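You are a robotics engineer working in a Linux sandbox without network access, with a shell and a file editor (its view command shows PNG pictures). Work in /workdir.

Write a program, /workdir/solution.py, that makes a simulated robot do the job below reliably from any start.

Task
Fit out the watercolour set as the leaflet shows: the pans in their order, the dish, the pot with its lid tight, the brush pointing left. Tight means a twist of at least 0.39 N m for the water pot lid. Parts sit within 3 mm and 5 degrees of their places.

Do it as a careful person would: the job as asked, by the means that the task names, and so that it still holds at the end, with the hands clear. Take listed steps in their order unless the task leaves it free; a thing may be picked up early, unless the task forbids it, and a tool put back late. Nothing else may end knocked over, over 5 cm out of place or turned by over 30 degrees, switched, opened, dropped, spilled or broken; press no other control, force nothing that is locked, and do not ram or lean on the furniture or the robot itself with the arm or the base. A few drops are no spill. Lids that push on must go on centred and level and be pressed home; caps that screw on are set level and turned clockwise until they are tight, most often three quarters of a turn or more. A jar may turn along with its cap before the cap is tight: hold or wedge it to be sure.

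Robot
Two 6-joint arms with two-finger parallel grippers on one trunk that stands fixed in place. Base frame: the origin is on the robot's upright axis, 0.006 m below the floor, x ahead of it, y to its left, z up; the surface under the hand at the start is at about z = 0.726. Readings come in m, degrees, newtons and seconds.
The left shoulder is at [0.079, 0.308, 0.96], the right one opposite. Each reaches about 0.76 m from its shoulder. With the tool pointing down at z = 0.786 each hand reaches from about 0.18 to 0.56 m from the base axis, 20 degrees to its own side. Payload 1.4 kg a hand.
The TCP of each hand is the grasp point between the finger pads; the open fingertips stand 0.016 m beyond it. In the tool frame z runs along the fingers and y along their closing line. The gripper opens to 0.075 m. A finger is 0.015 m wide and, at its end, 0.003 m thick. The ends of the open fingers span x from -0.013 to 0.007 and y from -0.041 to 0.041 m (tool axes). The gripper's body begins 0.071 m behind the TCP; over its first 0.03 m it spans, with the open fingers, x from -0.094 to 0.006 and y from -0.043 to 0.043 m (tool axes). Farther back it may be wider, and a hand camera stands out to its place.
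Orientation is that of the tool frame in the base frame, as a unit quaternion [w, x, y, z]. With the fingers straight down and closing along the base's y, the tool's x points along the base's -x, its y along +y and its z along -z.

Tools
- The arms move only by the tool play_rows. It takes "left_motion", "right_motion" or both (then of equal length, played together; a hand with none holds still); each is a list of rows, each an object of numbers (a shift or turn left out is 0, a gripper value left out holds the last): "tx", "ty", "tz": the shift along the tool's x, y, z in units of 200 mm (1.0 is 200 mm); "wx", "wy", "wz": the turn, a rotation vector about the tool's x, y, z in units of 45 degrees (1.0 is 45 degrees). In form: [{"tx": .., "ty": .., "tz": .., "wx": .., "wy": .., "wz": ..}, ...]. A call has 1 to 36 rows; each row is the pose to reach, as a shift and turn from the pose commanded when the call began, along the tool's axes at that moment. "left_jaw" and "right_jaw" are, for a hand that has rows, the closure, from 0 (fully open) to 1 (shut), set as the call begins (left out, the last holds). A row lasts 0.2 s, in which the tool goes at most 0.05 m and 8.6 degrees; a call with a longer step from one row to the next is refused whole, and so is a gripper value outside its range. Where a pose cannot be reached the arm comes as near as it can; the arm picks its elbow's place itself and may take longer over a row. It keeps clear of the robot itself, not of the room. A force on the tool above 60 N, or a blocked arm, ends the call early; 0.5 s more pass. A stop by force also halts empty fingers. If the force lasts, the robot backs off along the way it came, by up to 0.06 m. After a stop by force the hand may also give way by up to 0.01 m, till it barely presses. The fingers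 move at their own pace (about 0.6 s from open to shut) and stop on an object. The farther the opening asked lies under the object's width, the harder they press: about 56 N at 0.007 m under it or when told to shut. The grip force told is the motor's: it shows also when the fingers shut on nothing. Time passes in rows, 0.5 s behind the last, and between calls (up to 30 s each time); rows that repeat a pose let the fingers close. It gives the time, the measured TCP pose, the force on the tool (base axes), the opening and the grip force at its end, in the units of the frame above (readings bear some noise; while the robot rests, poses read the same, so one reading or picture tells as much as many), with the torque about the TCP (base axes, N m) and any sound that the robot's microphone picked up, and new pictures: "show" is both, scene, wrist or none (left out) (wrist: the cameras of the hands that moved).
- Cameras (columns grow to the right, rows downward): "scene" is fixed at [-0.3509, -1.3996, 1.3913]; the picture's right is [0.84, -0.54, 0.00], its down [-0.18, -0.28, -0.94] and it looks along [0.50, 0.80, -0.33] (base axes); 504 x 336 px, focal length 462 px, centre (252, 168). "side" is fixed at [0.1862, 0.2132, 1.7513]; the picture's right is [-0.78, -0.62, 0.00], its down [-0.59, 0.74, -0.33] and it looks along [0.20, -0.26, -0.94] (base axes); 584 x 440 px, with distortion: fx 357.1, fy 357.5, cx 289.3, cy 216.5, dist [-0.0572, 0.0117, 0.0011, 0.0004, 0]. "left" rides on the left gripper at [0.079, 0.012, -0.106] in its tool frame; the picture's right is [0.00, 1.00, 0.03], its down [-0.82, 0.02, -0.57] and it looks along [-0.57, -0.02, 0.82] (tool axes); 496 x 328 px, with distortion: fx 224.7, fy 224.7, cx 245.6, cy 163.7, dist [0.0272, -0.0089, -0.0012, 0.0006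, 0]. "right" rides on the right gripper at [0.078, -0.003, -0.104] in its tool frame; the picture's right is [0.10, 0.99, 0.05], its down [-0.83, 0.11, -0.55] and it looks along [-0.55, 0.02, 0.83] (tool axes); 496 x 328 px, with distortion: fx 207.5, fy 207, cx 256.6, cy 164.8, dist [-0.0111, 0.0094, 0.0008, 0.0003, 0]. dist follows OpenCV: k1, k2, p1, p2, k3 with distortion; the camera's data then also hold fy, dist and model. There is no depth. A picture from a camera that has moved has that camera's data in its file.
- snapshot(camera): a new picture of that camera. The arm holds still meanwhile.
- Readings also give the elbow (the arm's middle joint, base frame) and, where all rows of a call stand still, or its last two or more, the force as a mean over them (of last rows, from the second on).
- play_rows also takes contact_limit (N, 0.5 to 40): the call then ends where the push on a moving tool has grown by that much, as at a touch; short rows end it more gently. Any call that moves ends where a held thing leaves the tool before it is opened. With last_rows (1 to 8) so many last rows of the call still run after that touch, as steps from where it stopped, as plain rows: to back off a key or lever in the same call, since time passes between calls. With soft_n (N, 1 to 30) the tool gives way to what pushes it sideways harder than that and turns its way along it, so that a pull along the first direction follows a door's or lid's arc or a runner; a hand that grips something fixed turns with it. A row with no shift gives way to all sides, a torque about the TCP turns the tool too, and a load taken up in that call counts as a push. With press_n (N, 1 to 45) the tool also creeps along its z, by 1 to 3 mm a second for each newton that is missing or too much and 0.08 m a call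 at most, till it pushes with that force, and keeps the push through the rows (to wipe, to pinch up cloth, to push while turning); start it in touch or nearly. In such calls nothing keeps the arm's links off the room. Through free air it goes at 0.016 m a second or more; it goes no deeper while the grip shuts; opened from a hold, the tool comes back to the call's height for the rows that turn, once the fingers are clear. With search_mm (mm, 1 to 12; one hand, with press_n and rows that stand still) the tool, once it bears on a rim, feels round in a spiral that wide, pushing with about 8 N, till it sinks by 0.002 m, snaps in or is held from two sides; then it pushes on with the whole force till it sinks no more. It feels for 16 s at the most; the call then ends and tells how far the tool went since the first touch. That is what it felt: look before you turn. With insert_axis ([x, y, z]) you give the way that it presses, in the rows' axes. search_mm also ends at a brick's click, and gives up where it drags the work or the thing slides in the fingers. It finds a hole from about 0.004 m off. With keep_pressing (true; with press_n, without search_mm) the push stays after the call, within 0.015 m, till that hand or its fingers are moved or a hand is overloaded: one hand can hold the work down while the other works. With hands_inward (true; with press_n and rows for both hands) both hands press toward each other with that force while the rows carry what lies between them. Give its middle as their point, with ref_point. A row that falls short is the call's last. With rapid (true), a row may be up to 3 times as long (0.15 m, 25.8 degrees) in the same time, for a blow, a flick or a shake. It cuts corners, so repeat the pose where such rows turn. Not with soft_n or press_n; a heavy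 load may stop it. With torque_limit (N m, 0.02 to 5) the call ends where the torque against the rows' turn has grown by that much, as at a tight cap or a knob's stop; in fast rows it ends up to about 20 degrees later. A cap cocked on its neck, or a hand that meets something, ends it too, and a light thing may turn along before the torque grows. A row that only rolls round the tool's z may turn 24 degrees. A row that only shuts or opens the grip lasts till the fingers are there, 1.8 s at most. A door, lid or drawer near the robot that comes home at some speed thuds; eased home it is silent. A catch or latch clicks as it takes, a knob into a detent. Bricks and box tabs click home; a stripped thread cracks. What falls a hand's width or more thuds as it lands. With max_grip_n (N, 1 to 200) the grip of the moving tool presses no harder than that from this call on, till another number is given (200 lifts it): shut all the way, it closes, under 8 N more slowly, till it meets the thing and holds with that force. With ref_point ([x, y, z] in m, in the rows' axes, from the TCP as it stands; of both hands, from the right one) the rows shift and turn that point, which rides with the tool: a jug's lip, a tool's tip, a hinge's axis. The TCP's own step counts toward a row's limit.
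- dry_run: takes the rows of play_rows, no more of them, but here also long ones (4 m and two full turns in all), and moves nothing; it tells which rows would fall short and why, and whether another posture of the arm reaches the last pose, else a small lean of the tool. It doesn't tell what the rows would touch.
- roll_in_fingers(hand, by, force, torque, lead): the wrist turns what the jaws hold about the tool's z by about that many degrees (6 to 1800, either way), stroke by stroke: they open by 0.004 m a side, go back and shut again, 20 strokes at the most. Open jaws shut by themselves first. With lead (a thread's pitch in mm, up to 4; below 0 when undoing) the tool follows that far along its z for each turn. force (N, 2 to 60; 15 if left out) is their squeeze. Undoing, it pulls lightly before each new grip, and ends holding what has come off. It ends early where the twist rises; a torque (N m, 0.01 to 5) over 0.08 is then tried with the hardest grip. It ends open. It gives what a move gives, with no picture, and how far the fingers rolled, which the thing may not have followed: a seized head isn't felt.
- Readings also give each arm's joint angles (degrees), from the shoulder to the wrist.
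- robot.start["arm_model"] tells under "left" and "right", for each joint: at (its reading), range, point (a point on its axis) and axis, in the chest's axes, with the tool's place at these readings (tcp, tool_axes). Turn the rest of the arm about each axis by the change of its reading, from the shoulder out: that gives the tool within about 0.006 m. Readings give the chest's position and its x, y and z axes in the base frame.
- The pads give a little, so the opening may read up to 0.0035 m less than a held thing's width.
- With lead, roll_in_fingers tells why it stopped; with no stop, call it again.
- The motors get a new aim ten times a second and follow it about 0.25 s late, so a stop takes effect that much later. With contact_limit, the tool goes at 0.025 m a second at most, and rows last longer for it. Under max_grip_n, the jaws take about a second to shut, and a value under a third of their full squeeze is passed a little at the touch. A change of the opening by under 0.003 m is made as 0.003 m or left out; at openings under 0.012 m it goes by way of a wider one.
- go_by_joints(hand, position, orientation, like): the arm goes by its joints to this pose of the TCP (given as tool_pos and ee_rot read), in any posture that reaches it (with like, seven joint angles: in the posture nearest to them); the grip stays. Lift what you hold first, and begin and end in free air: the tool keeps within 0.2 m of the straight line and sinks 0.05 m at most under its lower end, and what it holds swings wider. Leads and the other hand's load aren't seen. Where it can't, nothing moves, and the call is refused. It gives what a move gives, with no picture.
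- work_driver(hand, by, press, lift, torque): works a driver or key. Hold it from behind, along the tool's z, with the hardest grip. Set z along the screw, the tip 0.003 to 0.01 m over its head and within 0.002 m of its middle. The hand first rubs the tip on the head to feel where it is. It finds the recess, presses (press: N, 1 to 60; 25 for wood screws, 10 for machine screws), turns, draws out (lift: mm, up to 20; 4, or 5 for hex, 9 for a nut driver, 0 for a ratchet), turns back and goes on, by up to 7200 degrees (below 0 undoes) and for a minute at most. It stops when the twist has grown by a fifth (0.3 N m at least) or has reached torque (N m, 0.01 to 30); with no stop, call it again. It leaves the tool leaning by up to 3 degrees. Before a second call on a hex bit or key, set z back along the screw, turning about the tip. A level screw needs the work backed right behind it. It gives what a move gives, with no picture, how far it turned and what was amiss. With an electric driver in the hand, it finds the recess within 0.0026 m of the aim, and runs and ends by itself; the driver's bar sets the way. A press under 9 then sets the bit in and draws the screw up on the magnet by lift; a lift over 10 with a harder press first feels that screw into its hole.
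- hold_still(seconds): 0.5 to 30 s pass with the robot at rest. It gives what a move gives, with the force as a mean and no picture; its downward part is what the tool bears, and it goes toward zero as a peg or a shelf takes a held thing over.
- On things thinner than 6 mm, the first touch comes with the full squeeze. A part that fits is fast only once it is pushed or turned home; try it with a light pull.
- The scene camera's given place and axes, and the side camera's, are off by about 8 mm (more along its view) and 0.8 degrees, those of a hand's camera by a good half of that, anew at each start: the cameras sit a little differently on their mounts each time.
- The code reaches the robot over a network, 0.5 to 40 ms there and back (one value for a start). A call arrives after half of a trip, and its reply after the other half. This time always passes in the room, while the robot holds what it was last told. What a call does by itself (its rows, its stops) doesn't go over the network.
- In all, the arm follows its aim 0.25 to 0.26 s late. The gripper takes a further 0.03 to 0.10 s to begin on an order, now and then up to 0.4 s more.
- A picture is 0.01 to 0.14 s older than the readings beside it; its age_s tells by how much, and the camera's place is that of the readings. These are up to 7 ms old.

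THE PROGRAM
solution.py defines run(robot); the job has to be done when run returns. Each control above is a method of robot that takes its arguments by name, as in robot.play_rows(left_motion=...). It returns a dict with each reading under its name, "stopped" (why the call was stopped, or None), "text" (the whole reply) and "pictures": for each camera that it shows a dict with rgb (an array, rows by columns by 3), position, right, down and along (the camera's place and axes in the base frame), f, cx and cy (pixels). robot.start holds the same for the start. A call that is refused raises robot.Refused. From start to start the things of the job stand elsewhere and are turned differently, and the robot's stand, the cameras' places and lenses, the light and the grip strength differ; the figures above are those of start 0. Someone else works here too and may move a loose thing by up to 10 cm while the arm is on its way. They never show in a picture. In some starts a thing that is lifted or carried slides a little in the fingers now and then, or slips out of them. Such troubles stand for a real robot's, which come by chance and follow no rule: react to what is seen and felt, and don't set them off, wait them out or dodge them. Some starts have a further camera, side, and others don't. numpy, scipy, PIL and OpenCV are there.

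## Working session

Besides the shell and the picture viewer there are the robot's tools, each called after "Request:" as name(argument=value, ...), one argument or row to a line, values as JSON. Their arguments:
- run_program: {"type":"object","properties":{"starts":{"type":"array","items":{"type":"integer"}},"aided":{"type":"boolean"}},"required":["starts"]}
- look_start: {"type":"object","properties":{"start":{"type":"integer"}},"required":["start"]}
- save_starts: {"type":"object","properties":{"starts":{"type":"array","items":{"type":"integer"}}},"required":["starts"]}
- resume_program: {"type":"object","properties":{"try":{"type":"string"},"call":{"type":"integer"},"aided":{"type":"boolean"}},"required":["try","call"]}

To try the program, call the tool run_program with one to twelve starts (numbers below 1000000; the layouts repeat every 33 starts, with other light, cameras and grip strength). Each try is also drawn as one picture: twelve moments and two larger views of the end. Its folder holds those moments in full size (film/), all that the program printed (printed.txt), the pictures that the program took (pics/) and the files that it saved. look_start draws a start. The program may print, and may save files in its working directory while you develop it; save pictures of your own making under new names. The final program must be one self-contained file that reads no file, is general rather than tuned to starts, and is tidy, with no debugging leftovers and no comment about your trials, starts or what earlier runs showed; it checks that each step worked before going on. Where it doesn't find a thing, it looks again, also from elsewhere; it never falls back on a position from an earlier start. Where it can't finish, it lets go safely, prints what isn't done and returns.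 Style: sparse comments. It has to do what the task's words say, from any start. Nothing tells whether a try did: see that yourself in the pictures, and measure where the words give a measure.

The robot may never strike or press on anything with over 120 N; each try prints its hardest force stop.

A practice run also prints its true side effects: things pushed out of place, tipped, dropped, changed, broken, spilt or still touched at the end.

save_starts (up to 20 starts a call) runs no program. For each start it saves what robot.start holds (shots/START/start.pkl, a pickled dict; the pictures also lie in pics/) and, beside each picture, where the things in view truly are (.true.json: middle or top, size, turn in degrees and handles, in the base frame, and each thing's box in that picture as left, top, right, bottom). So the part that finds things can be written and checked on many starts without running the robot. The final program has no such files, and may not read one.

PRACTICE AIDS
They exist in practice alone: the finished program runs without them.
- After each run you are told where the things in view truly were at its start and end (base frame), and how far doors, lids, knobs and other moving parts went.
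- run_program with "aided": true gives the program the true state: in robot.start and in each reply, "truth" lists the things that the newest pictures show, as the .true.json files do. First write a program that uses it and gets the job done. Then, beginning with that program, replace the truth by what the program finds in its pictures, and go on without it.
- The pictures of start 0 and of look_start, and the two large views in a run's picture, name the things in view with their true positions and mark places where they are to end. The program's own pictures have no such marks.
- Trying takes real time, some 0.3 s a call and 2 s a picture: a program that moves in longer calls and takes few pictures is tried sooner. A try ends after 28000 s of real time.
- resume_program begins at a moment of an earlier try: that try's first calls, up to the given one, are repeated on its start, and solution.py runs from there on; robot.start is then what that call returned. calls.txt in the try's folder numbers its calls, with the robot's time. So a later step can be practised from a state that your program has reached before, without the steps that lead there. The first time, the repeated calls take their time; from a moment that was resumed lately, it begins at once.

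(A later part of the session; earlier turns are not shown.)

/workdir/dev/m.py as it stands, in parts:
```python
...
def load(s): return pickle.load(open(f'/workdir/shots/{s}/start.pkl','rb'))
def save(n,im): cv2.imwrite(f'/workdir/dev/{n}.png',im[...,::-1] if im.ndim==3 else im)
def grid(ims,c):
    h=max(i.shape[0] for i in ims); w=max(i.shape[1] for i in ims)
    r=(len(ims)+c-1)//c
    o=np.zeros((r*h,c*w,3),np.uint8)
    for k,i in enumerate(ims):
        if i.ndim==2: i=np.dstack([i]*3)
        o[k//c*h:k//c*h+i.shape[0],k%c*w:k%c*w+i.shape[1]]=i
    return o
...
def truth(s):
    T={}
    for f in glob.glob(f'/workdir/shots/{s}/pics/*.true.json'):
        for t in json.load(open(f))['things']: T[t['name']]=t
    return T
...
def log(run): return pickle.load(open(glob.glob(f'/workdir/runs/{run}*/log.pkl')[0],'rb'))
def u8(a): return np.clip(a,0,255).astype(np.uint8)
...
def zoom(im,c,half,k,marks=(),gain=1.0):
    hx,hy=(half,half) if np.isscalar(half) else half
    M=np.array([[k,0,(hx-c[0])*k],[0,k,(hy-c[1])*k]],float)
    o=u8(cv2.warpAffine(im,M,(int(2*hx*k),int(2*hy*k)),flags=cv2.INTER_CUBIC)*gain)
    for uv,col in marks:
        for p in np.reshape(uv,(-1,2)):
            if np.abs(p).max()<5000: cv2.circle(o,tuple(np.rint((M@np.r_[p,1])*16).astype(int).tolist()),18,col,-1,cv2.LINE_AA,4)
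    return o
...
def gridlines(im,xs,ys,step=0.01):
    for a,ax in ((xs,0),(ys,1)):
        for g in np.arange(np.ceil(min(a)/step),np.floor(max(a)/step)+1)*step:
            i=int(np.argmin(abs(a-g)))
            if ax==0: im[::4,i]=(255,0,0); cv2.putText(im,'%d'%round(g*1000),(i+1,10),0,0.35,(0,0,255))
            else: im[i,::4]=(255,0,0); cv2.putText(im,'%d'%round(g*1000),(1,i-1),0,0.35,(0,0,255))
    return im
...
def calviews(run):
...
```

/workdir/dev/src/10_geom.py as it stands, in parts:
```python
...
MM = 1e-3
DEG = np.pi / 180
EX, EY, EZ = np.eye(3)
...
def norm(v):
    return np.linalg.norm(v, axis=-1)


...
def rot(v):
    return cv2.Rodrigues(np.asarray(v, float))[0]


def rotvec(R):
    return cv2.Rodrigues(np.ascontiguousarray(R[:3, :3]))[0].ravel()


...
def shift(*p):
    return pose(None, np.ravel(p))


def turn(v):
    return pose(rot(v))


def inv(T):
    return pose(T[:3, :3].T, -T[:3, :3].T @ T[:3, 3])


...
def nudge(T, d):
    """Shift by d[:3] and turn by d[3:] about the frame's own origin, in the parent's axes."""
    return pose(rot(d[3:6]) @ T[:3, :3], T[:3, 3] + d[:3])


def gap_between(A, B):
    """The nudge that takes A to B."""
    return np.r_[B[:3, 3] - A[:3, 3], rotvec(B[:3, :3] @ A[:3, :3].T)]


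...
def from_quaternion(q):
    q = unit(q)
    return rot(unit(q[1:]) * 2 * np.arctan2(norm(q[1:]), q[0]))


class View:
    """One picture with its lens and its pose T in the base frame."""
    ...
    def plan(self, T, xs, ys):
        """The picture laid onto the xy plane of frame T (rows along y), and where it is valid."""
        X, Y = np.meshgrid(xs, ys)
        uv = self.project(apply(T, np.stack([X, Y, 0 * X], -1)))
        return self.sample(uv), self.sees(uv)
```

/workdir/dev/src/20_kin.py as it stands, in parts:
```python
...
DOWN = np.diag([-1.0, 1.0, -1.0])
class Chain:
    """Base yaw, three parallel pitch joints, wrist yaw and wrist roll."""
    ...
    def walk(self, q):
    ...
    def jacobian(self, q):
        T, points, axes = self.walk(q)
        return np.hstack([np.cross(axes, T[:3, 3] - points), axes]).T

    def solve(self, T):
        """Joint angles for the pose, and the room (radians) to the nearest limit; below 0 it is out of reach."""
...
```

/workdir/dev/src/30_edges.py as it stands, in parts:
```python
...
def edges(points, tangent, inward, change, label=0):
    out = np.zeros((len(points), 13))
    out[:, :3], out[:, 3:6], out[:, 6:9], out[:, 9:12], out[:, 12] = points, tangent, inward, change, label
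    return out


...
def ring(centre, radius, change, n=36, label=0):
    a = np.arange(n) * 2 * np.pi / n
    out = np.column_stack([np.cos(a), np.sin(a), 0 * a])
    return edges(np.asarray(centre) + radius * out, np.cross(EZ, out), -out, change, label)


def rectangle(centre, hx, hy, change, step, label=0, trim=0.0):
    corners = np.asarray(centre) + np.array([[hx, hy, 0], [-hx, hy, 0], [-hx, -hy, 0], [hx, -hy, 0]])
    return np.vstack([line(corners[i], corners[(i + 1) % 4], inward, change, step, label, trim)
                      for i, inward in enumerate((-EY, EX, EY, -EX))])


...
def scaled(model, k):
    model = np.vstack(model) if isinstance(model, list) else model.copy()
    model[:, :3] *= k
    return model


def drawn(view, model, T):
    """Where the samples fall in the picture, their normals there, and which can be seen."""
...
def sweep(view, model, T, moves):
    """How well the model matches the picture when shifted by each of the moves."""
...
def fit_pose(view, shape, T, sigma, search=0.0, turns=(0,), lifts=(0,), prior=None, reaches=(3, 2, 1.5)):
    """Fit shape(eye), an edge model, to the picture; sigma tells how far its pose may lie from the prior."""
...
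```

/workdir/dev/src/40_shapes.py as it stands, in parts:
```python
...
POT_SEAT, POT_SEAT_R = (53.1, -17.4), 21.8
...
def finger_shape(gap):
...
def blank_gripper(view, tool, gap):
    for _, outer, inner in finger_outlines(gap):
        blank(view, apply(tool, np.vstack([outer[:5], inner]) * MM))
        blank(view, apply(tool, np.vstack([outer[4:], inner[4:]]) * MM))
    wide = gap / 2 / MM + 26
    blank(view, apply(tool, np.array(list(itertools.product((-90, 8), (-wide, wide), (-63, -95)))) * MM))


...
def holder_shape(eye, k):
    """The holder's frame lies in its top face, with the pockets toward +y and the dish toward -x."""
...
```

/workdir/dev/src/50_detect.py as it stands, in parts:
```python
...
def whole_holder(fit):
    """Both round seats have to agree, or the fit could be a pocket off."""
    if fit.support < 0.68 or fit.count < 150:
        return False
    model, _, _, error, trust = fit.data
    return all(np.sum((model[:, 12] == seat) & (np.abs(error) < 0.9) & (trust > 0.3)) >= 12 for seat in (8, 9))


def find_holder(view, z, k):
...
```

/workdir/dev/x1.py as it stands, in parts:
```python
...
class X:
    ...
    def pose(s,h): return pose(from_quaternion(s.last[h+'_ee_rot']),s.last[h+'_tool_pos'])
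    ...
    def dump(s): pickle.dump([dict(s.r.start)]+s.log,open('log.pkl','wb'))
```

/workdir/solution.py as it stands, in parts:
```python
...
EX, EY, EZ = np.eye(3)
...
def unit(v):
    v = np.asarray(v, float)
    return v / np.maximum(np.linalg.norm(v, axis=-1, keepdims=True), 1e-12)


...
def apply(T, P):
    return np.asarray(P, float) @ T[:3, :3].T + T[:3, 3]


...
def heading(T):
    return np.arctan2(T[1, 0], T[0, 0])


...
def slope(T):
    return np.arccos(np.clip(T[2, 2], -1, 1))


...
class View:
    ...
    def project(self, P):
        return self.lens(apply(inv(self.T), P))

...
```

View /workdir/dev/a.png

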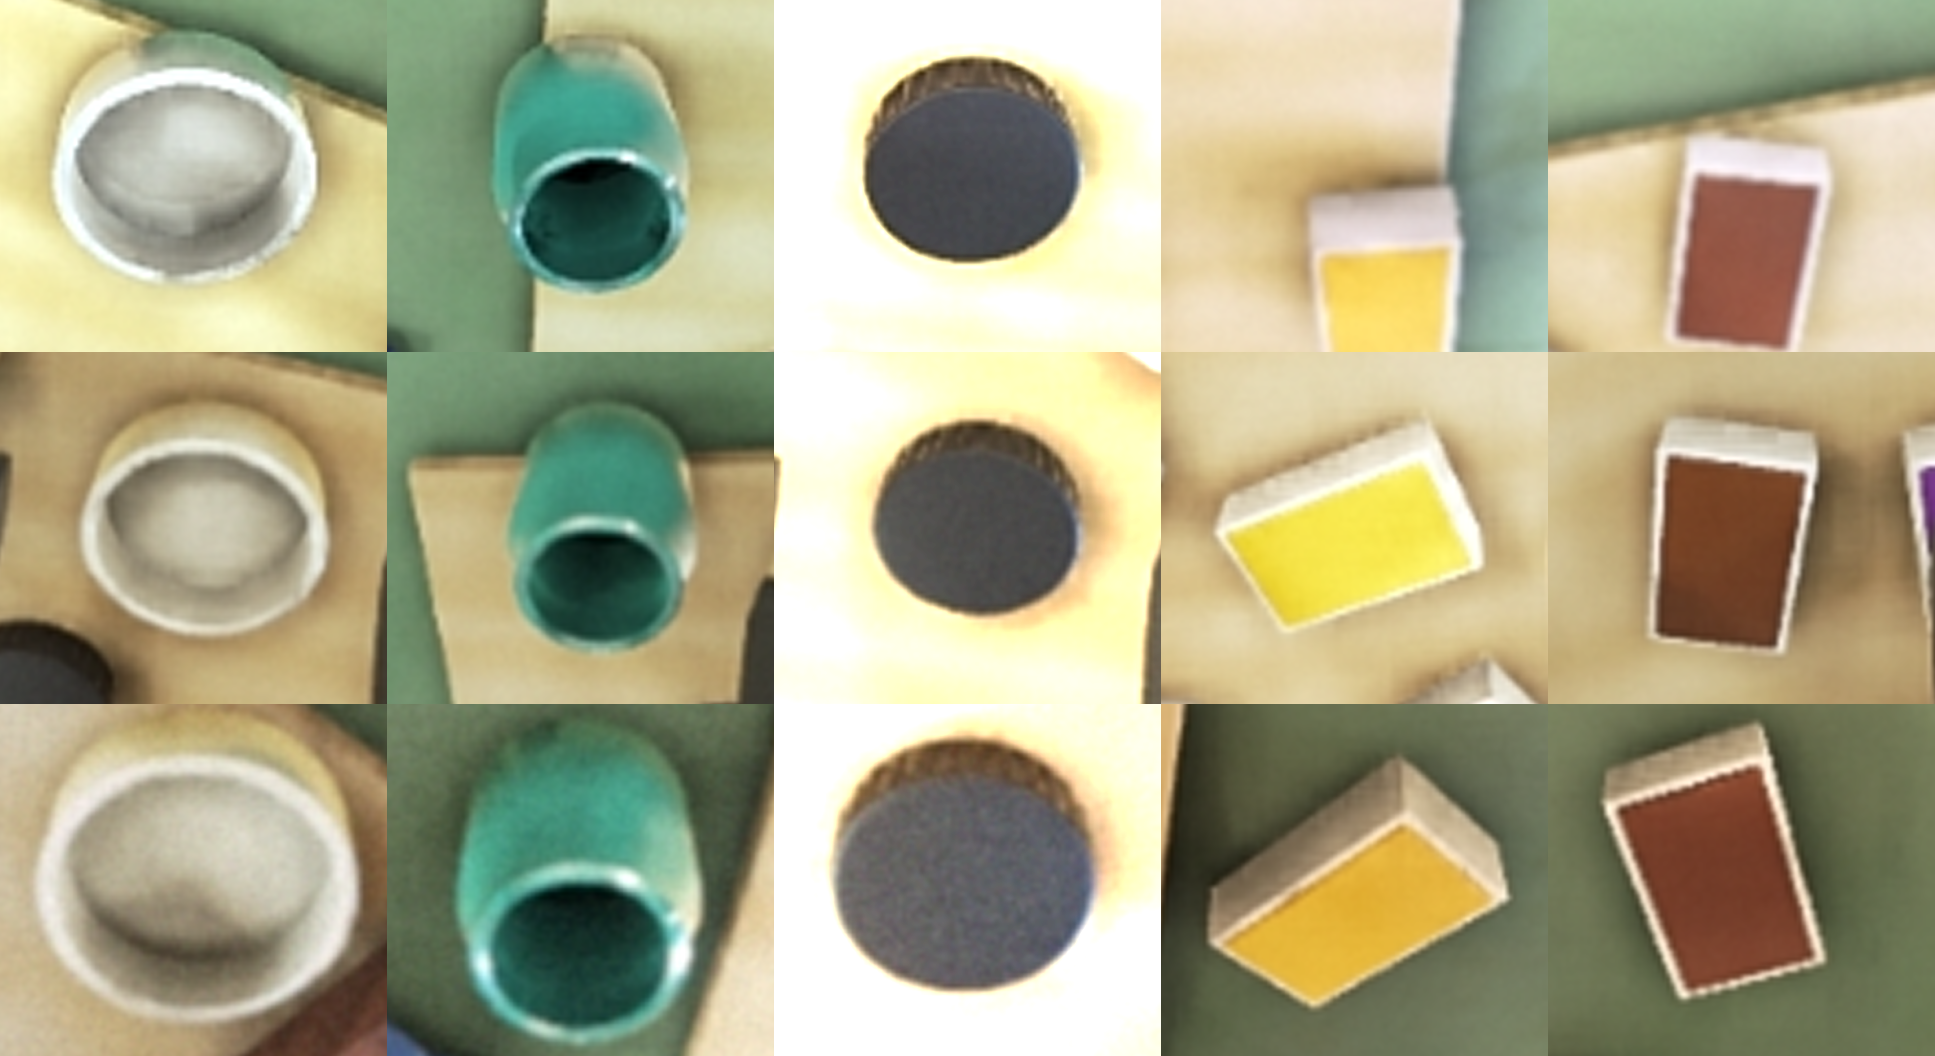

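View /workdir/dev/b.png

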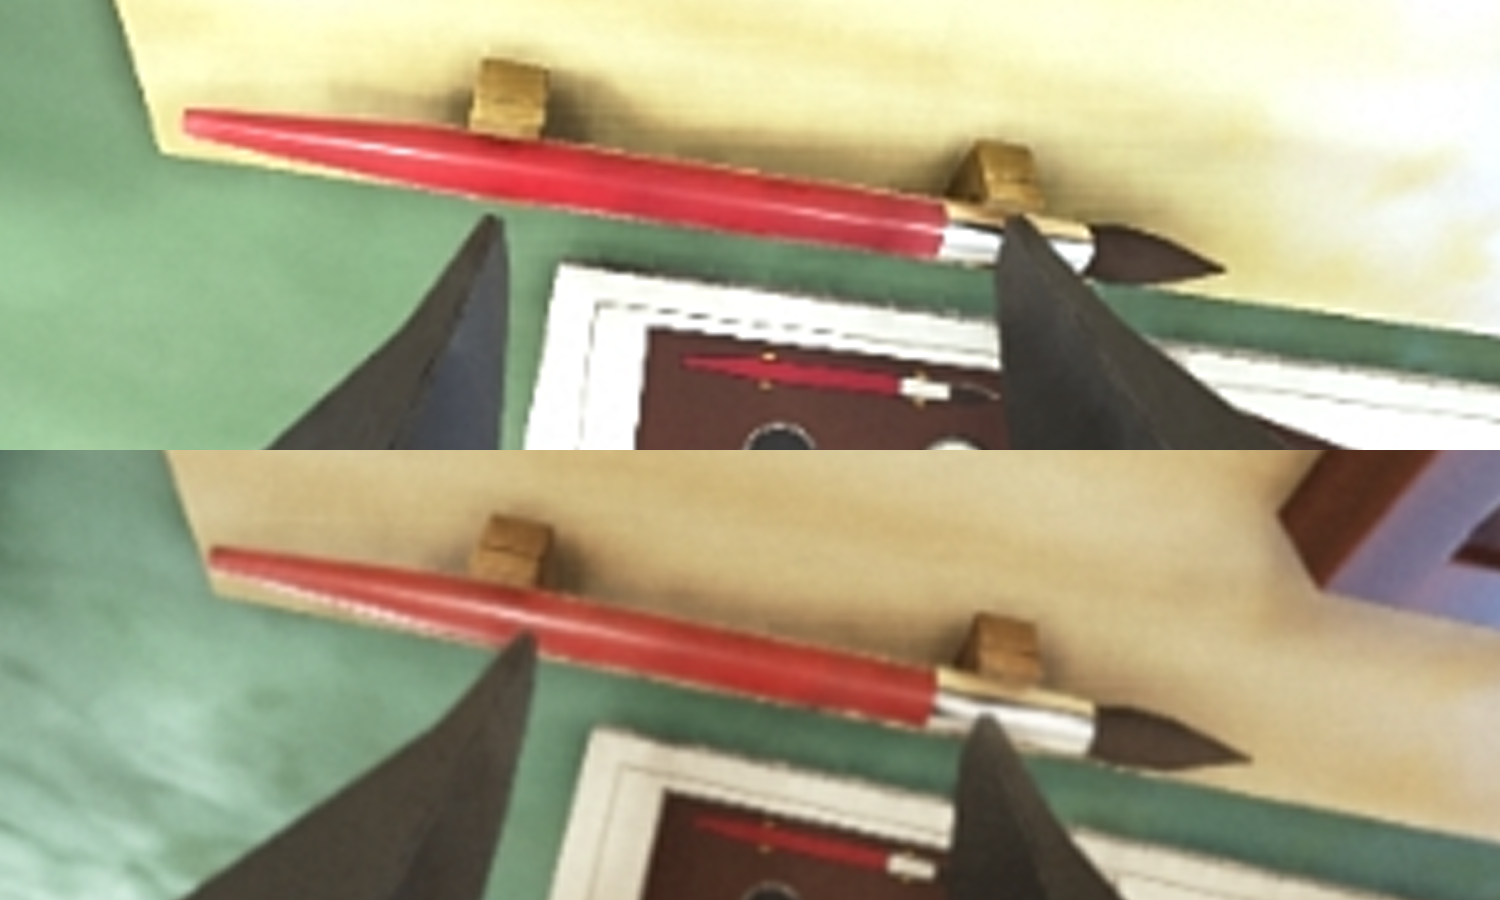

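```bash
cd /workdir/dev; cat > src/60_hand.py <<'E'
# ---------------------------------------------------------------- hands

OPEN = 0.075
# How far an arm's errors may go: joint zeros, base shift, base turn, sag, stretch of the workspace, tool turn.
ERROR_SPREAD = np.r_[[1.8 * DEG] * 6, [7 * MM] * 3, [0.4 * DEG] * 3, [2.3 * DEG] * 3, [0.6 * MM] * 9, [0.2 * DEG] * 3]


class Trouble(Exception):
    """A step didn't work out."""


class Hand:
    """One arm. Poses are true poses: the readings corrected by the errors learnt from the pictures."""

    def __init__(self, robot, name):
        self.robot, self.name, self.reply = robot, name, robot.start
        chest = pose(np.array(robot.start["chest axes"], float).T, robot.start["chest position"])
        self.chain = Chain(robot.start["arm_model"][name], chest)
        self.side = np.sign(self.chain.base[1])
        self.errors = np.zeros(len(ERROR_SPREAD))
        self.command = self.reading
        self.mount = inv(self.reading) @ View(robot.start["pictures"][name]).T
        self.load, self.hold = None, None

    @property
    def reading(self):
        return pose(from_quaternion(self.reply[self.name + "_ee_rot"]), self.reply[self.name + "_tool_pos"])

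    @property
    def gap(self):
        return self.reply[self.name + "_finger_gap"]

    @property
    def T(self):
        return self.true(self.reading)

    def error_basis(self, read):
        q = self.chain.solve(read)[0]
        J, joints = self.chain.jacobian(q), self.chain.walk(q)[1]
        lever = norm((joints[4] - joints[1:4])[:, :2]) / 0.3
        place = (read[:3, 3] - [0.4, 0.15 * self.side, 0.8]) / 0.1
        return np.hstack([J, np.eye(6), J[:, 1:4] * lever, np.kron(np.eye(6, 3), place),
                          np.vstack([np.zeros((3, 3)), read[:3, :3]])])

    def true(self, read):
        return nudge(read, self.error_basis(read) @ self.errors)

    def read(self, T):
        read = T
        for _ in range(3):
            read = nudge(T, -self.error_basis(read) @ self.errors)
        return read

    def room(self, T):
        rough = self.chain.solve(T)[1]
        return rough if rough < -0.5 else self.chain.solve(self.read(T))[1]

    def bearing(self, p):
        return np.arctan2(p[1] - self.chain.base[1], p[0] - self.chain.base[0])

    def facing(self, p, pitch=0.0, roll=0.0):
        """The tool at p, pointing down, leaning outward by pitch and rolled about its own axis."""
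        return pose(rot(EZ * self.bearing(p)) @ rot(-EY * pitch) @ rot(EZ * roll) @ DOWN, p)

    def raised(self, T, by):
        """T lifted, and drawn in as far as the reach demands."""
        inward = -rot(EZ * self.bearing(T[:3, 3]))[:, 0]
        tries = [shift(EZ * by + inward * back) @ T for back in np.arange(0, 0.2, 3 * MM)]
        return next((A for A in tries if self.room(A) > 2 * DEG), tries[0])

    def play(self, reads, opening=None, **options):
        """Command these readings, one a row. Returns why the call was stopped, if it was."""
        if opening is not None:
            options[self.name + "_jaw"] = float(np.clip(1 - opening / OPEN, 0, 1))
        for first in range(0, len(reads), 36):
            steps = [inv(self.command) @ read for read in reads[first:first + 36]]
            rows = [dict(zip(("tx", "ty", "tz", "wx", "wy", "wz"),
                             np.r_[D[:3, 3] / 0.2, rotvec(D) / (45 * DEG)].tolist())) for D in steps]
            self.reply = self.robot.play_rows(**{self.name + "_motion": rows}, **options)
            self.command = self.command @ steps[-1]
            lag = gap_between(self.reading, self.command)
            if self.reply["stopped"] or norm(lag[:3]) > 0.03 or norm(lag[3:]) > 8 * DEG:
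                self.command = self.reading
                return self.reply["stopped"] or "fell short"
        return None

    def between(self, A, B, pace):
        d = gap_between(A, B)
        n = int(max(1, np.ceil(norm(d[:3]) / pace), np.ceil(norm(d[3:]) / (7.5 * DEG))))
        return [nudge(A, d * (i + 1) / n) for i in range(n)]

    def glide(self, T, pace=0.015, **options):
        return self.play(self.between(self.command, self.read(T), pace), **options)

    def step(self, d, pace=0.004, **options):
        """Shift and turn the command by d, as far as the arm reaches."""
        d = np.r_[d, np.zeros(6 - len(d))]
        for share in (1, 0.6, 0.3, 0):
            goal = self.read(nudge(self.true(self.command), d * share))
            if self.chain.solve(goal)[1] > 0:
                break
        return self.play(self.between(self.command, goal, pace), **options)

    def set_jaw(self, opening, rows=2, **options):
        self.play([self.command] * rows, opening, **options)

    def swing_to(self, T, **options):
        """Go through free air by the joints, with the height changing evenly."""
        start, goal = self.command, self.read(T)
        q0, q1 = self.chain.solve(start)[0], self.chain.solve(goal)[0]
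        path = [start]
        for t in np.linspace(0, 1, 121)[1:-1]:
            A = self.chain.walk(q0 + (q1 - q0) * t)[0]
            level = shift(0, 0, start[2, 3] + (goal[2, 3] - start[2, 3]) * t - A[2, 3]) @ A
            path.append(level if self.chain.solve(level)[1] > 1 * DEG else A)
        path.append(goal)
        rows = [start]
        for here, ahead in zip(path[1:], path[2:] + [None]):
            d = None if ahead is None else gap_between(rows[-1], ahead)
            if d is None or norm(d[:3]) > 0.035 or norm(d[3:]) > 7.5 * DEG:
                rows += self.between(rows[-1], here, 0.04)
        return self.play(rows[1:], **options)

    def look(self):
        view = View(self.robot.snapshot(camera=self.name)["pictures"][self.name])
        view.hand, view.reading, view.gap = self, self.reading, self.gap
        return self.locate(view)

    def locate(self, view):
        view.tool = self.true(view.reading)
        view.T = view.tool @ self.mount
        view.free[:] = 1
        blank_gripper(view, view.tool, view.gap)
        return view

    def learn_mount(self, views):
        """Find how the camera sits from the fingers' outline, which stays sharp in the mean of the views."""
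        view = View(dict(self.robot.start["pictures"][self.name], rgb=np.mean([v.rgb for v in views], 0)))
        view.T = self.mount
        model = finger_shape(np.mean([v.gap for v in views]))
        moves = np.array(list(itertools.product(np.arange(-12, 13) * MM, repeat=3)))
        T = shift(moves[sweep(view, model, np.eye(4), moves).argmax()])
        fit = fit_pose(view, lambda eye: model, T, np.r_[[4 * MM] * 3, [0.3 * DEG] * 3])
        if fit.support > 0.7:
            self.mount = inv(fit.T) @ self.mount
        return fit.support > 0.7


def learn_errors(hands, sightings, holder, k):
    """Fit both arms' errors, the holder's pose and the set's scale to sightings of the holder.

    A sighting is a hand, its reading, and the camera's pose in the holder's frame, in model units."""
    n = len(ERROR_SPREAD)
    bases = [hand.error_basis(reading) * ERROR_SPREAD for hand, reading, _ in sightings]
    units = np.r_[[MM] * 3, [DEG] * 3]

    def unpack(x):
        return nudge(holder, x[:6] * units), MM * (1 + x[6] / 100), dict(zip(hands, x[7:].reshape(-1, n)))

    def misfit(x):
        H, scale, errors = unpack(x)
        out = [x[7:], [x[6] / 3], H[:2, 2] / (2 * DEG)]
        for (hand, reading, eye), basis in zip(sightings, bases):
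            tool = H @ pose(eye, eye[:3, 3] * scale) @ inv(hand.mount)
            d = gap_between(nudge(reading, basis @ errors[hand]), tool) / units / np.repeat([0.9, 0.2], 3)
            d /= max(1, norm(eye[:3, 3]) / 250) ** 2
            out.append(d / (1 + d @ d / 25) ** 0.4)
        return np.concatenate(out)

    x = np.concatenate([np.zeros(6), [(k / MM - 1) * 100]] + [hand.errors / ERROR_SPREAD for hand in hands])
    holder, k, errors = unpack(least_squares(misfit, x, method="lm", max_nfev=25 * len(x), xtol=1e-4).x)
    for hand in hands:
        hand.errors = errors[hand] * ERROR_SPREAD
    return holder, k
E
cat > cal.py <<'E'
from m import *
import types,time
A=pickle.load(open('hf.pkl','rb')); out={}
for s in(3,5,8,9):
    st,vs=calviews('005_start%d'%s); rb=types.SimpleNamespace(start=st)
    hs={h:Hand(rb,h) for h in('left','right')}
    for v in vs: hs[v.hand].mount=v.M
    S=[]
    for s_,v,k,H,f in A:
        if s_==s: e=inv(f.T)@v.T; S.append((hs[v.hand],v.tool,pose(e,e[:3,3]/k))); H0,k0=H,k
    for sub in (S[::3],S):
        t=time.time()
        H,k=learn_errors(list(hs.values()),sub,H0,MM)
        print(s,len(sub),gap_between(H0,H)/U,k/k0,time.time()-t)
    for v in vs: v.reading=v.tool; hs[v.hand].locate(v); v.r=None
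    out[s]=(H,k0,[v for v in vs if v.tag not in('jaw',)],H0)
pickle.dump(out,open('cal.pkl','wb'))
E
python3 cal.py
cat > t.py <<'E'
from m import *
C=pickle.load(open('cal.pkl','rb')); o=[]
xs=np.arange(-0.036,0.036,0.00019)
for s in (8,9):
    H,k,vs,H0=C[s]; T=truth(s); f=k/MM
    for n in ('mixing dish','water pot','water pot lid','brown paint pan'):
        v=[v for v in vs if v.tag==n][-1]; t=T[n]
        P=H[:3,3]-H0[:3,3]+[*t['centre'][:2],t['foot_top_z'][1]]
        o.append(gridlines(u8(v.plan(pose(rot(EZ*t['yaw']*DEG*('pan' in n)),P),xs*f,-xs*f)[0]),xs,-xs))
save('a',grid(o,4))
o=[]
xs=np.arange(-0.11,0.11,0.00015); ys=np.arange(0.015,-0.015,-0.00015)
for s in (3,8,9):
    H,k,vs,H0=C[s]; T=truth(s); f=k/MM; n='red paint brush'; t=T[n]
    v=[v for v in vs if v.tag==n][0]
    o.append(gridlines(u8(v.plan(pose(rot(EZ*t['yaw']*DEG),H[:3,3]-H0[:3,3]+t['centre']),xs*f,ys*f)[0]),xs,ys))
save('b',grid(o,1))
E
python3 t.py
```

```text
3 12 [ -3.034   9.801 -12.178   0.255   1.05    1.487] 1.0102475366099746 0.37439990043640137
3 36 [-1.67   7.989 -9.153  0.344  0.559  2.024] 1.00423759025406 1.7241594791412354
5 12 [-9.086  6.157 -7.46   0.232  0.513  0.747] 1.0015375300553018 0.34122300148010254
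5 34 [-8.54   5.032 -8.337  0.086  0.49   0.691] 1.0024471639398618 1.2804758548736572
8 12 [-1.346 -0.986 -4.841 -0.012  0.369  0.383] 0.9999773151696711 0.3650541305541992
8 36 [-0.766 -1.002 -3.875  0.043  0.465  0.747] 0.9950667993826103 0.7159812450408936
9 12 [-4.763 -0.166 -7.688 -0.027  0.719  0.535] 1.0034967171227498 0.3924877643585205
9 36 [-3.907  0.186 -6.775 -0.121  0.626  0.55 ] 0.9976928666580325 1.151902198791504
```

View /workdir/dev/a.png

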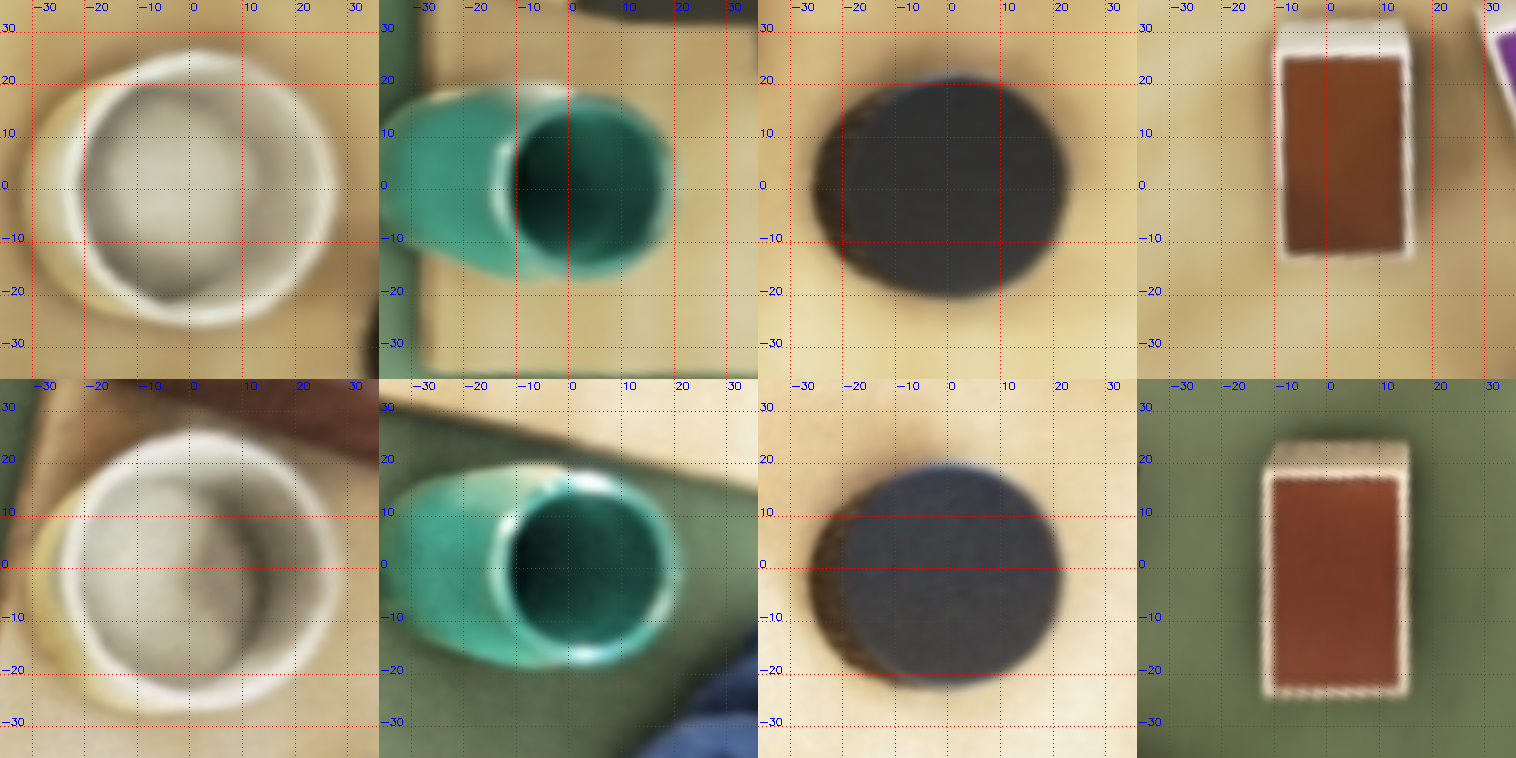

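View /workdir/dev/b.png

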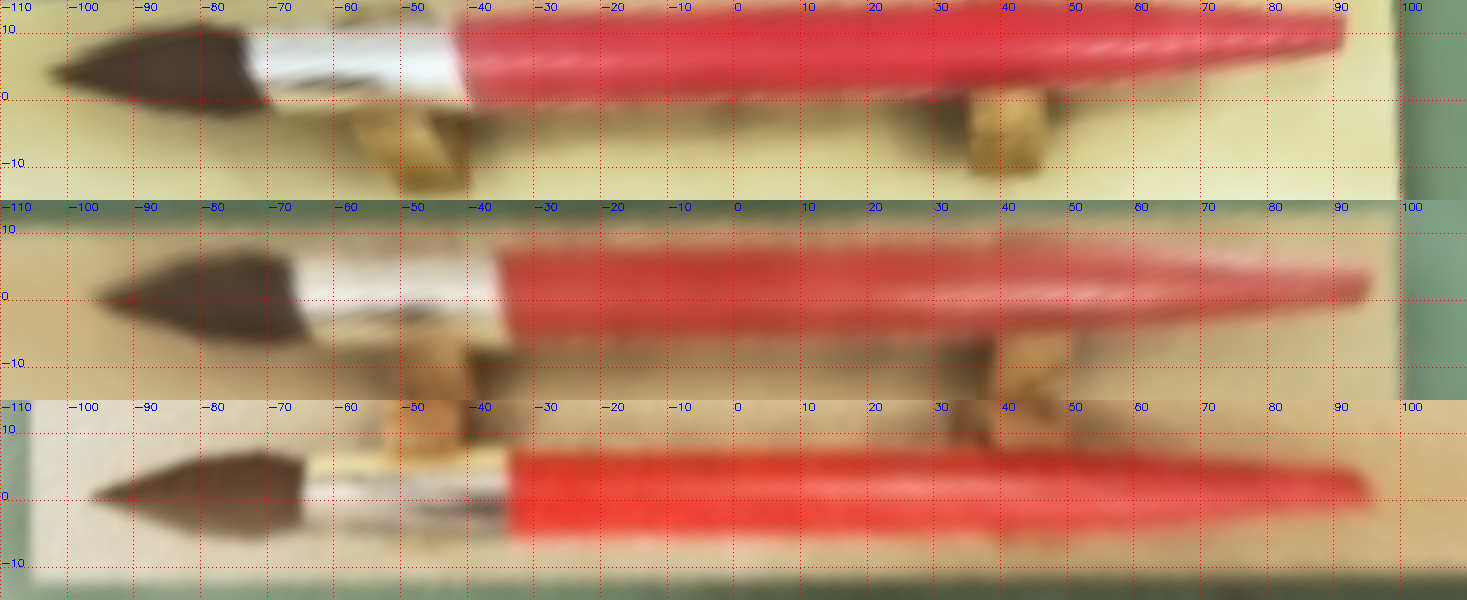

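```bash
cd /workdir/dev; cat >> src/40_shapes.py <<'E'


WHITER = np.array([0.15, 0.15, 0.7])
PAN_X, PAN_Y, PAN_Z, PAN_RIM = 13.4, 21.15, 13.8, 1.85
DISH_R, DISH_Z = 26.0, 17.3
LID_R, LID_Z = 21.45, 12.5
POT_R, POT_Z = 21.15, 48.0
POT_PROFILE = np.array([[-3, 18.0], [-8, 19.3], [-14, 20.6], [-20, 21.15], [-30, 21.15], [-38, 20.4], [-46, 18.5]])
BRUSH_R = 5.55
BRUSH_PROFILE = np.array([[-96.3, 0.2], [-88, 3.0], [-80, 4.8], [-72, 5.5], [-65.5, 5.2], [-35, BRUSH_R],
                          [45, BRUSH_R], [70, 4.3], [96.3, 2.4]])
BOARD_X, BOARD_Y, BOARD_Z = 125.0, 337.5, 8.8


def pan_shape(eye, k, ink=-WHITER):
    top = rectangle((0, 0, 0), PAN_X, PAN_Y, WHITER, 2.2, 1, 2)
    wall = facing(top, eye / k)
    top[wall > 0, 2], top[wall > 0, 12] = -PAN_Z, 2
    return scaled([top, rectangle((0, 0, 0), PAN_X - PAN_RIM, PAN_Y - PAN_RIM, ink, 1.6, 0, 1.5)], k)


def dish_shape(eye, k):
    return scaled([ring((0, 0, -0.5), 22.2, -WHITER, 60), ring((0, 0, -1), DISH_R, WHITER, 60, 1)], k)


def lid_shape(eye, k, change=DARKER):
    rim = ring((0, 0, -0.3), LID_R, change, 72)
    near = facing(rim, eye / k) > 0
    rim[near, 2], rim[near, 12] = -LID_Z, 1
    return scaled(rim, k)


def pot_shape(eye, k):
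    eye, teal = eye / k, (-1.0, 0.3, 0.6)
    rim = ring((0, 0, -1.5), 18.0, teal, 40, 1)
    parts = [ring((0, 0, -1), 14.3, DARKER, 48), rim[facing(rim, eye) < -0.1]]
    for z in np.arange(-9, -46, -2.0):
        below, r, above = np.interp([1.5 - z, -z, -1.5 - z], -POT_PROFILE[:, 0], POT_PROFILE[:, 1])
        flare = (above - below) / 3
        c = (r + flare * (eye[2] - z)) / max(norm(eye[:2]), 1e-6)
        for side in (-1, 1) if abs(c) < 0.9 else ():
            out = rot(EZ * (np.arctan2(eye[1], eye[0]) + side * np.arccos(c)))[:, 0]
            point, normal = r * out + z * EZ, unit(out - flare * EZ)
            parts.append(edges([point], unit(np.cross(normal, eye - point)), -normal, teal, 2))
    return scaled(parts, k)


def brush_shape(eye, k):
    """The brush's x runs from the hair to the end of the handle."""
    toward, red = unit(eye * [0, 1, 1]), (0.5, -0.9, -0.1)
    across = np.cross(EX, toward)
    parts = []
    for xs, change, label in ((np.arange(-32, 94, 3.0), red, 0), (np.arange(-92, -67, 3.0), DARKER, 1)):
        radius = np.interp(xs, *BRUSH_PROFILE.T)
        parts += [edges(np.outer(xs, EX) + np.outer(radius * side, across), EX, -side * across, change, label)
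                  for side in (-1, 1)]
    for a in np.linspace(-0.8, 0.8, 7):
        out = np.cos(a) * toward + np.sin(a) * across
        for x, radius, inward, change in ((-35, BRUSH_R, EX, red), (-65.5, 5.2, -EX, DARKER), (96.3, 1, -EX, red)):
            parts.append(edges([x * EX + radius * out], np.cross(EX, out), inward, change, 2))
    return scaled(parts, k)


def board_shape(eye, k):
    top = rectangle((0, 0, 0), BOARD_X, BOARD_Y, (1.0, -0.3, -0.2), 8, 0, 5)
    top[facing(top, eye / k) > 0, 2] = -BOARD_Z / 2
    return scaled(top, k)
E
cat > dbg.py <<'E'


# ---- development only
import pickle as _pickle, time as _time, traceback as _tb
np.set_printoptions(precision=2, suppress=True, linewidth=200)
_LOG, _TXT = [], []
U = np.array([MM] * 3 + [DEG] * 3)
def note(*a):
    _TXT.append('#%d ' % (len(_LOG) - 1) + ' '.join(' '.join(('%.3g' % x if isinstance(x, float) else str(x)).split()) for x in a))
_look = Hand.look
def _look2(self):
    v = _look(self)
    v.rec = dict(png=cv2.imencode('.png', v.rgb)[1], hand=self.name, reading=v.reading, gap=v.gap, T=v.T, tool=v.tool, fits=[],
                 reply={k: x for k, x in self.reply.items() if k not in ('pictures', 'text')}, cmd=self.command)
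    _LOG.append(v.rec)
    return v
Hand.look = _look2
_fit = fit_pose
def fit_pose(view, shape, T, *a, **k):
    f = _fit(view, shape, T, *a, **k)
    if hasattr(view, 'rec'):
        uv, _, seen = drawn(view, shape(apply(inv(f.T), view.T[:3, 3])), f.T)
        view.rec['fits'].append((uv[seen].astype(np.float32), f.support, f.T, T))
    return f
class _Spy:
    def __init__(s, r): s._r = r; s.n = 0
    def __getattr__(s, n):
        a = getattr(s._r, n)
        if n in ('start', 'Refused'): return a
        def call(**k):
            r = a(**k); s.n += 1
            if r.get('truth'): s.truth = r['truth']
            extra = [l for l in r['text'].split('\n') if not l.startswith(('left_', 'right_', 'time', 'chest', 'taken', 'left joints', 'right joints', 'truth'))]
            if r['stopped'] or extra: note('CALL', s.n, n, r['stopped'], ' | '.join(extra)[:400])
            return r
        return call
_run = run
def run(robot):
    t = _time.time()
    try: _run(_Spy(robot))
    except Exception: note(_tb.format_exc()); print(_tb.format_exc()[-600:])
    note('real time', _time.time() - t, 'cpu', _time.process_time())
    _pickle.dump([dict(robot.start)] + _LOG, open('log.pkl', 'wb'))
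    open('notes.txt', 'w').write('\n'.join(_TXT) + '\n')
E
cat >> m.py <<'E'
def rundir(run): return sorted(glob.glob(f'/workdir/runs/*{run}'))[-1]
def recs(run):
    L=pickle.load(open(rundir(run)+'/log.pkl','rb')); return L[0],L[1:]
def mkview(st,r):
    v=View(dict(st['pictures'][r['hand']],rgb=cv2.imdecode(r['png'],1))); v.T=r['T']; v.tool=r['tool']; v.gap=r['gap']; v.reading=r['reading']; blank_gripper(v,v.tool,v.gap); return v
def note(*a): pass
E
cat > show.py <<'E'
# show.py RUN idx,idx,a-b [zoom half-width] [n = no marks] -> dev/a.png
from m import *
st,L=recs(sys.argv[1]); idx=[]
for t in sys.argv[2].split(','):
    a=[int(x) for x in t.split('-')]; idx+=range(a[0],a[-1]+1)
z=int(sys.argv[3]) if len(sys.argv)>3 else 0; o=[]
cols=[(255,255,0),(0,255,255),(255,0,255),(0,255,0)]
for i in idx:
    if i>=len(L): break
    r=L[i]; v=mkview(st,r); mk=[(f[0],cols[j%4]) for j,f in enumerate(r['fits'][-4:])] if len(sys.argv)<5 else []
    o.append(label(zoom(v.rgb,v.project(apply(v.tool,[0,0,0.016])),(z,z*0.75),210/z,mk) if z else zoom(v.rgb,(248,150),(248,150),0.9,mk),'%d %s'%(i,r['hand'][0])))
save('a',grid(o,min(4,len(o))))
E
cat > exp1.py <<'E'
def aimed(hand, target, distance, roll, pitch):
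    sight = unit([-0.3, 0, 0.95])
    for more in np.arange(0, 50, 5) * DEG:
        T = hand.facing(target, pitch + more, roll) @ shift(-hand.mount[:3, 3] - distance * sight)
        if hand.room(T) > 5 * DEG and T[2,3]>target[2]+0.06: return T
def settle(hand, T, tol=0.5*MM, n=5):
    for i in range(n):
        d = gap_between(hand.T, T)
        if norm(d[:3]) < tol and norm(d[3:])<1*DEG: break
        hand.step(d * np.repeat([0.7, 0.5], 3))
def run(robot):
    hands = [Hand(robot, n) for n in ('left', 'right')]
    TT = {t['name']: t for t in robot.start['truth']}
    views = []; k = MM
    park = lambda h: h.swing_to(h.facing(np.r_[h.chain.base[:2] + [0.22, h.side * 0.08], 0.96]))
    for h in hands: park(h)
    for h in hands:
        vs = []
        for bearing, radial, z, pitch in ((10, 0.2, 0.95, -12), (20, 0.36, 1.0, 15), (-12, 0.40, 1.0, 20), (-28, 0.30, 1.03, 10), (-42, 0.42, 1.0, 20), (-50, 0.28, 0.98, 0)):
            T = h.facing(np.r_[(h.chain.base + radial * rot(EZ * bearing * DEG * h.side)[:, 0])[:2], z], pitch * DEG)
            note(h.name, h.room(T) / DEG)
            h.swing_to(T, opening=OPEN); vs.append(h.look())
        park(h)
        note('mount', h.learn_mount(vs)); views += [h.locate(v) for v in vs]
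    S = []
    def add(v, f): e = inv(f.T) @ v.T; S.append((v.hand, v.reading, pose(e, e[:3, 3] / k)))
    for v in views:
        f = find_holder(v, 0.75, k); note(f and f.support)
        if f: add(v, f); H = f.T
    H, k = learn_errors(hands, S, H, k); note(H[:3, 3] * 1000, heading(H) / DEG, slope(H) / DEG, k * 1e5)
    for h in hands:
        for dist, roll, pitch in ((0.33, 0, 0), (0.27, -55, 0), (0.22, -30, 10), (0.2, 0, 0), (0.22, 40, 15), (0.26, 70, 0)):
            T = aimed(h, H[:3, 3], dist, roll * DEG, pitch * DEG)
            if T is None: note('skip'); continue
            h.swing_to(T); v = h.look()
            f = fit_pose(v, lambda e: holder_shape(e, k), H, U * [10, 10, 10, 3, 3, 3], search=0.012, reaches=(5, 4, 3, 2, 1.5))
            note(f.support, gap_between(H, f.T) / U)
            if not whole_holder(f): f = find_holder(v, H[2, 3], k)
            if f: add(v, f); H, k = learn_errors(hands, S, H, k)
        note(H[:3, 3] * 1000, heading(H) / DEG, slope(H) / DEG, k * 1e5)
        h.glide(h.raised(h.T, 0.04), 0.04); park(h)
    t = TT['walnut paint holder']; off = H[:3, 3] - [*t['centre'][:2], t['foot_top_z'][0] + 21 * k]
    L, h = hands
    def holder(v):
        nonlocal H
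        f = fit_pose(v, lambda e: holder_shape(e, k), H, U * [5, 5, 5, 2, 2, 2], search=0.008); note('holder', f.support, gap_between(H, f.T) / U)
        if f.support > 0.5: H = f.T
    def status(tag):
        note(tag, 'F', h.reply['right_contact_force'], h.reply['right_ft_torque'], 'gap', h.gap * 1000, 'lag', gap_between(h.reading, h.command) / U, 'call', robot.n,
             [(t['name'][-6:], t['centre'], t['yaw'], t['tilt']) for t in robot.truth if 'pot' in t['name'] or 'holder' in t['name']])
    for name, shape, depth, top, down in (('water pot', pot_shape, 24, POT_Z, 22), ('water pot lid', lid_shape, 9, None, 14)):
        t = TT[name]; O = shift(np.r_[t['centre'][:2], t['foot_top_z'][1]] + off)
        grasp = lambda: h.facing(O[:3, 3] + EZ * (16 - depth) * MM, 0, 60 * DEG)
        h.swing_to(h.raised(grasp(), 0.1), opening=0.066)
        for up in (0.05, 0.03, 0.0, 0.0):
            h.glide(h.raised(grasp(), up)); settle(h, h.raised(grasp(), up), 1 * MM); v = h.look()
            f = fit_pose(v, lambda e: shape(e, k), O, U * [8, 8, 2, .3, .3, .1], search=0.012 if up > 0.04 else 0.003); note(name, f.support, gap_between(O, f.T) / U); O = f.T
        hold = inv(h.T) @ O; hold[1, 3] = 0
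        h.set_jaw(0, 4); h.look(); status('gripped')
        h.glide(h.raised(h.T, 0.08 if top else 0.1))
        if top is None: top = pot_top + LID_Z
        def goal(z):
            p = apply(H, np.r_[POT_SEAT, top + z] * k); T = h.facing(p, 0, 60 * DEG)
            return pose(T, p - T[:3, :3] @ hold[:3, 3])
        v = h.look(); f = fit_pose(v, lambda e: shape(e, k), h.T @ hold, U * [2, 2, 1, .3, .3, .1]); note('hold', f.support, gap_between(hold, inv(h.T) @ f.T) / U); hold = inv(h.T) @ f.T
        h.swing_to(goal(25)); holder(h.look())
        h.glide(goal(4)); holder(h.look()); settle(h, goal(3)); holder(h.look()); settle(h, goal(3))
        for i in range(down // 3 + 1):
            h.step(-EZ * 0.003); holder(h.look()); note('at', gap_between(goal(0), h.T) / U); status('down')
        pot_top = top + gap_between(goal(0), h.T)[2] / k
        if 'lid' in name:
            for i in range(12):
                c = (h.T @ hold)[:3, 3]; C = h.true(h.command)
                h.glide(shift(c - EZ * 0.0001) @ turn(-EZ * 13 * DEG) @ shift(-c) @ C); h.look(); note('at', gap_between(goal(0), h.T) / U); status('turn')
            for i in range(2):
                h.reply = robot.roll_in_fingers(hand='right', by=400, force=40, torque=0.5, lead=3); h.command = h.reading; h.look(); status('roll')
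        h.set_jaw(0.06); h.glide(h.raised(h.T, 0.06)); h.look(); status('free')
    h.swing_to(h.facing(apply(H, np.r_[POT_SEAT, 60] * k) + [-0.06, -0.05, 0], 40 * DEG)); holder(h.look())
E
cat src/*.py exp1.py dbg.py > ../solution.py
```

```text
(no output)
```

Request:
run_program(
  starts=[8],
  aided=true,
)

```text
start 8: the program ran to its end; ended at 89 s after 86 calls; force stops 0; side effects: paints pot is still touched; picture: runs/006_start8/film.png
truly, at the start (base frame, m): walnut paint holder middle [0.404, -0.146, 0.753], turned 178.0 degrees; yellow paint pan middle [0.421, 0.217, 0.743], turned 13.0 degrees; orange paint pan middle [0.385, 0.166, 0.743], turned -84.0 degrees; red paint pan middle [0.491, 0.237, 0.743], turned -61.0 degrees; purple paint pan middle [0.487, 0.151, 0.743], turned 79.0 degrees; blue paint pan middle [0.566, 0.104, 0.743], turned 68.0 degrees; green paint pan middle [0.375, 0.065, 0.743], turned 57.0 degrees; brown paint pan middle [0.469, 0.103, 0.743], turned 59.0 degrees; black paint pan middle [0.57, 0.17, 0.743], turned 73.0 degrees; mixing dish middle [0.385, -0.308, 0.744], turned -127.0 degrees; water pot middle [0.35, -0.38, 0.76], turned -59.0 degrees; red paint brush middle [0.583, -0.322, 0.751], turned -91.0 degrees; water pot lid middle [0.457, -0.344, 0.742], turned 60.0 degrees; watercolour work board middle [0.483, -0.086, 0.738], turned -91.0 degrees; watercolour leaflet middle [0.737, -0.161, 0.854], turned -93.0 degrees
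truly, at the end (base frame, m): walnut paint holder middle [0.404, -0.146, 0.753], turned 178.0 degrees; yellow paint pan middle [0.421, 0.217, 0.743], turned 13.0 degrees; orange paint pan middle [0.385, 0.166, 0.743], turned -84.0 degrees; red paint pan middle [0.491, 0.237, 0.743], turned -61.0 degrees; purple paint pan middle [0.487, 0.151, 0.743], turned 79.0 degrees; blue paint pan middle [0.566, 0.104, 0.743], turned 68.0 degrees; green paint pan middle [0.375, 0.065, 0.743], turned 57.0 degrees; brown paint pan middle [0.469, 0.103, 0.743], turned 59.0 degrees; black paint pan middle [0.57, 0.17, 0.743], turned 73.0 degrees; mixing dish middle [0.385, -0.308, 0.744], turned -127.0 degrees; water pot middle [0.35, -0.126, 0.783], turned -12.0 degrees; red paint brush middle [0.583, -0.322, 0.751], turned -91.0 degrees; water pot lid middle [0.457, -0.344, 0.742], turned 60.0 degrees; watercolour work board middle [0.483, -0.086, 0.738], turned -91.0 degrees; watercolour leaflet middle [0.737, -0.161, 0.854], turned -93.0 degrees
tions)
           ~~~~~~~~~^^^^^^^^^^^^^^^^^^^^^^^^^^^^^^^^^^^^^^^^^^^^^^^^^^^
  File "solution.py", line 598, in play
    self.reply = self.robot.play_rows(**{self.name + "_motion": rows}, **options)
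                 ~~~~~~~~~~~~~~~~~~~~^^^^^^^^^^^^^^^^^^^^^^^^^^^^^^^^^^^^^^^^^^^^
  File "solution.py", line 802, in call
    r = a(**k); s.n += 1
           ~~~~~~~~~~~~^^
Refused: row 1 steps farther than a row can; nothing moved
```

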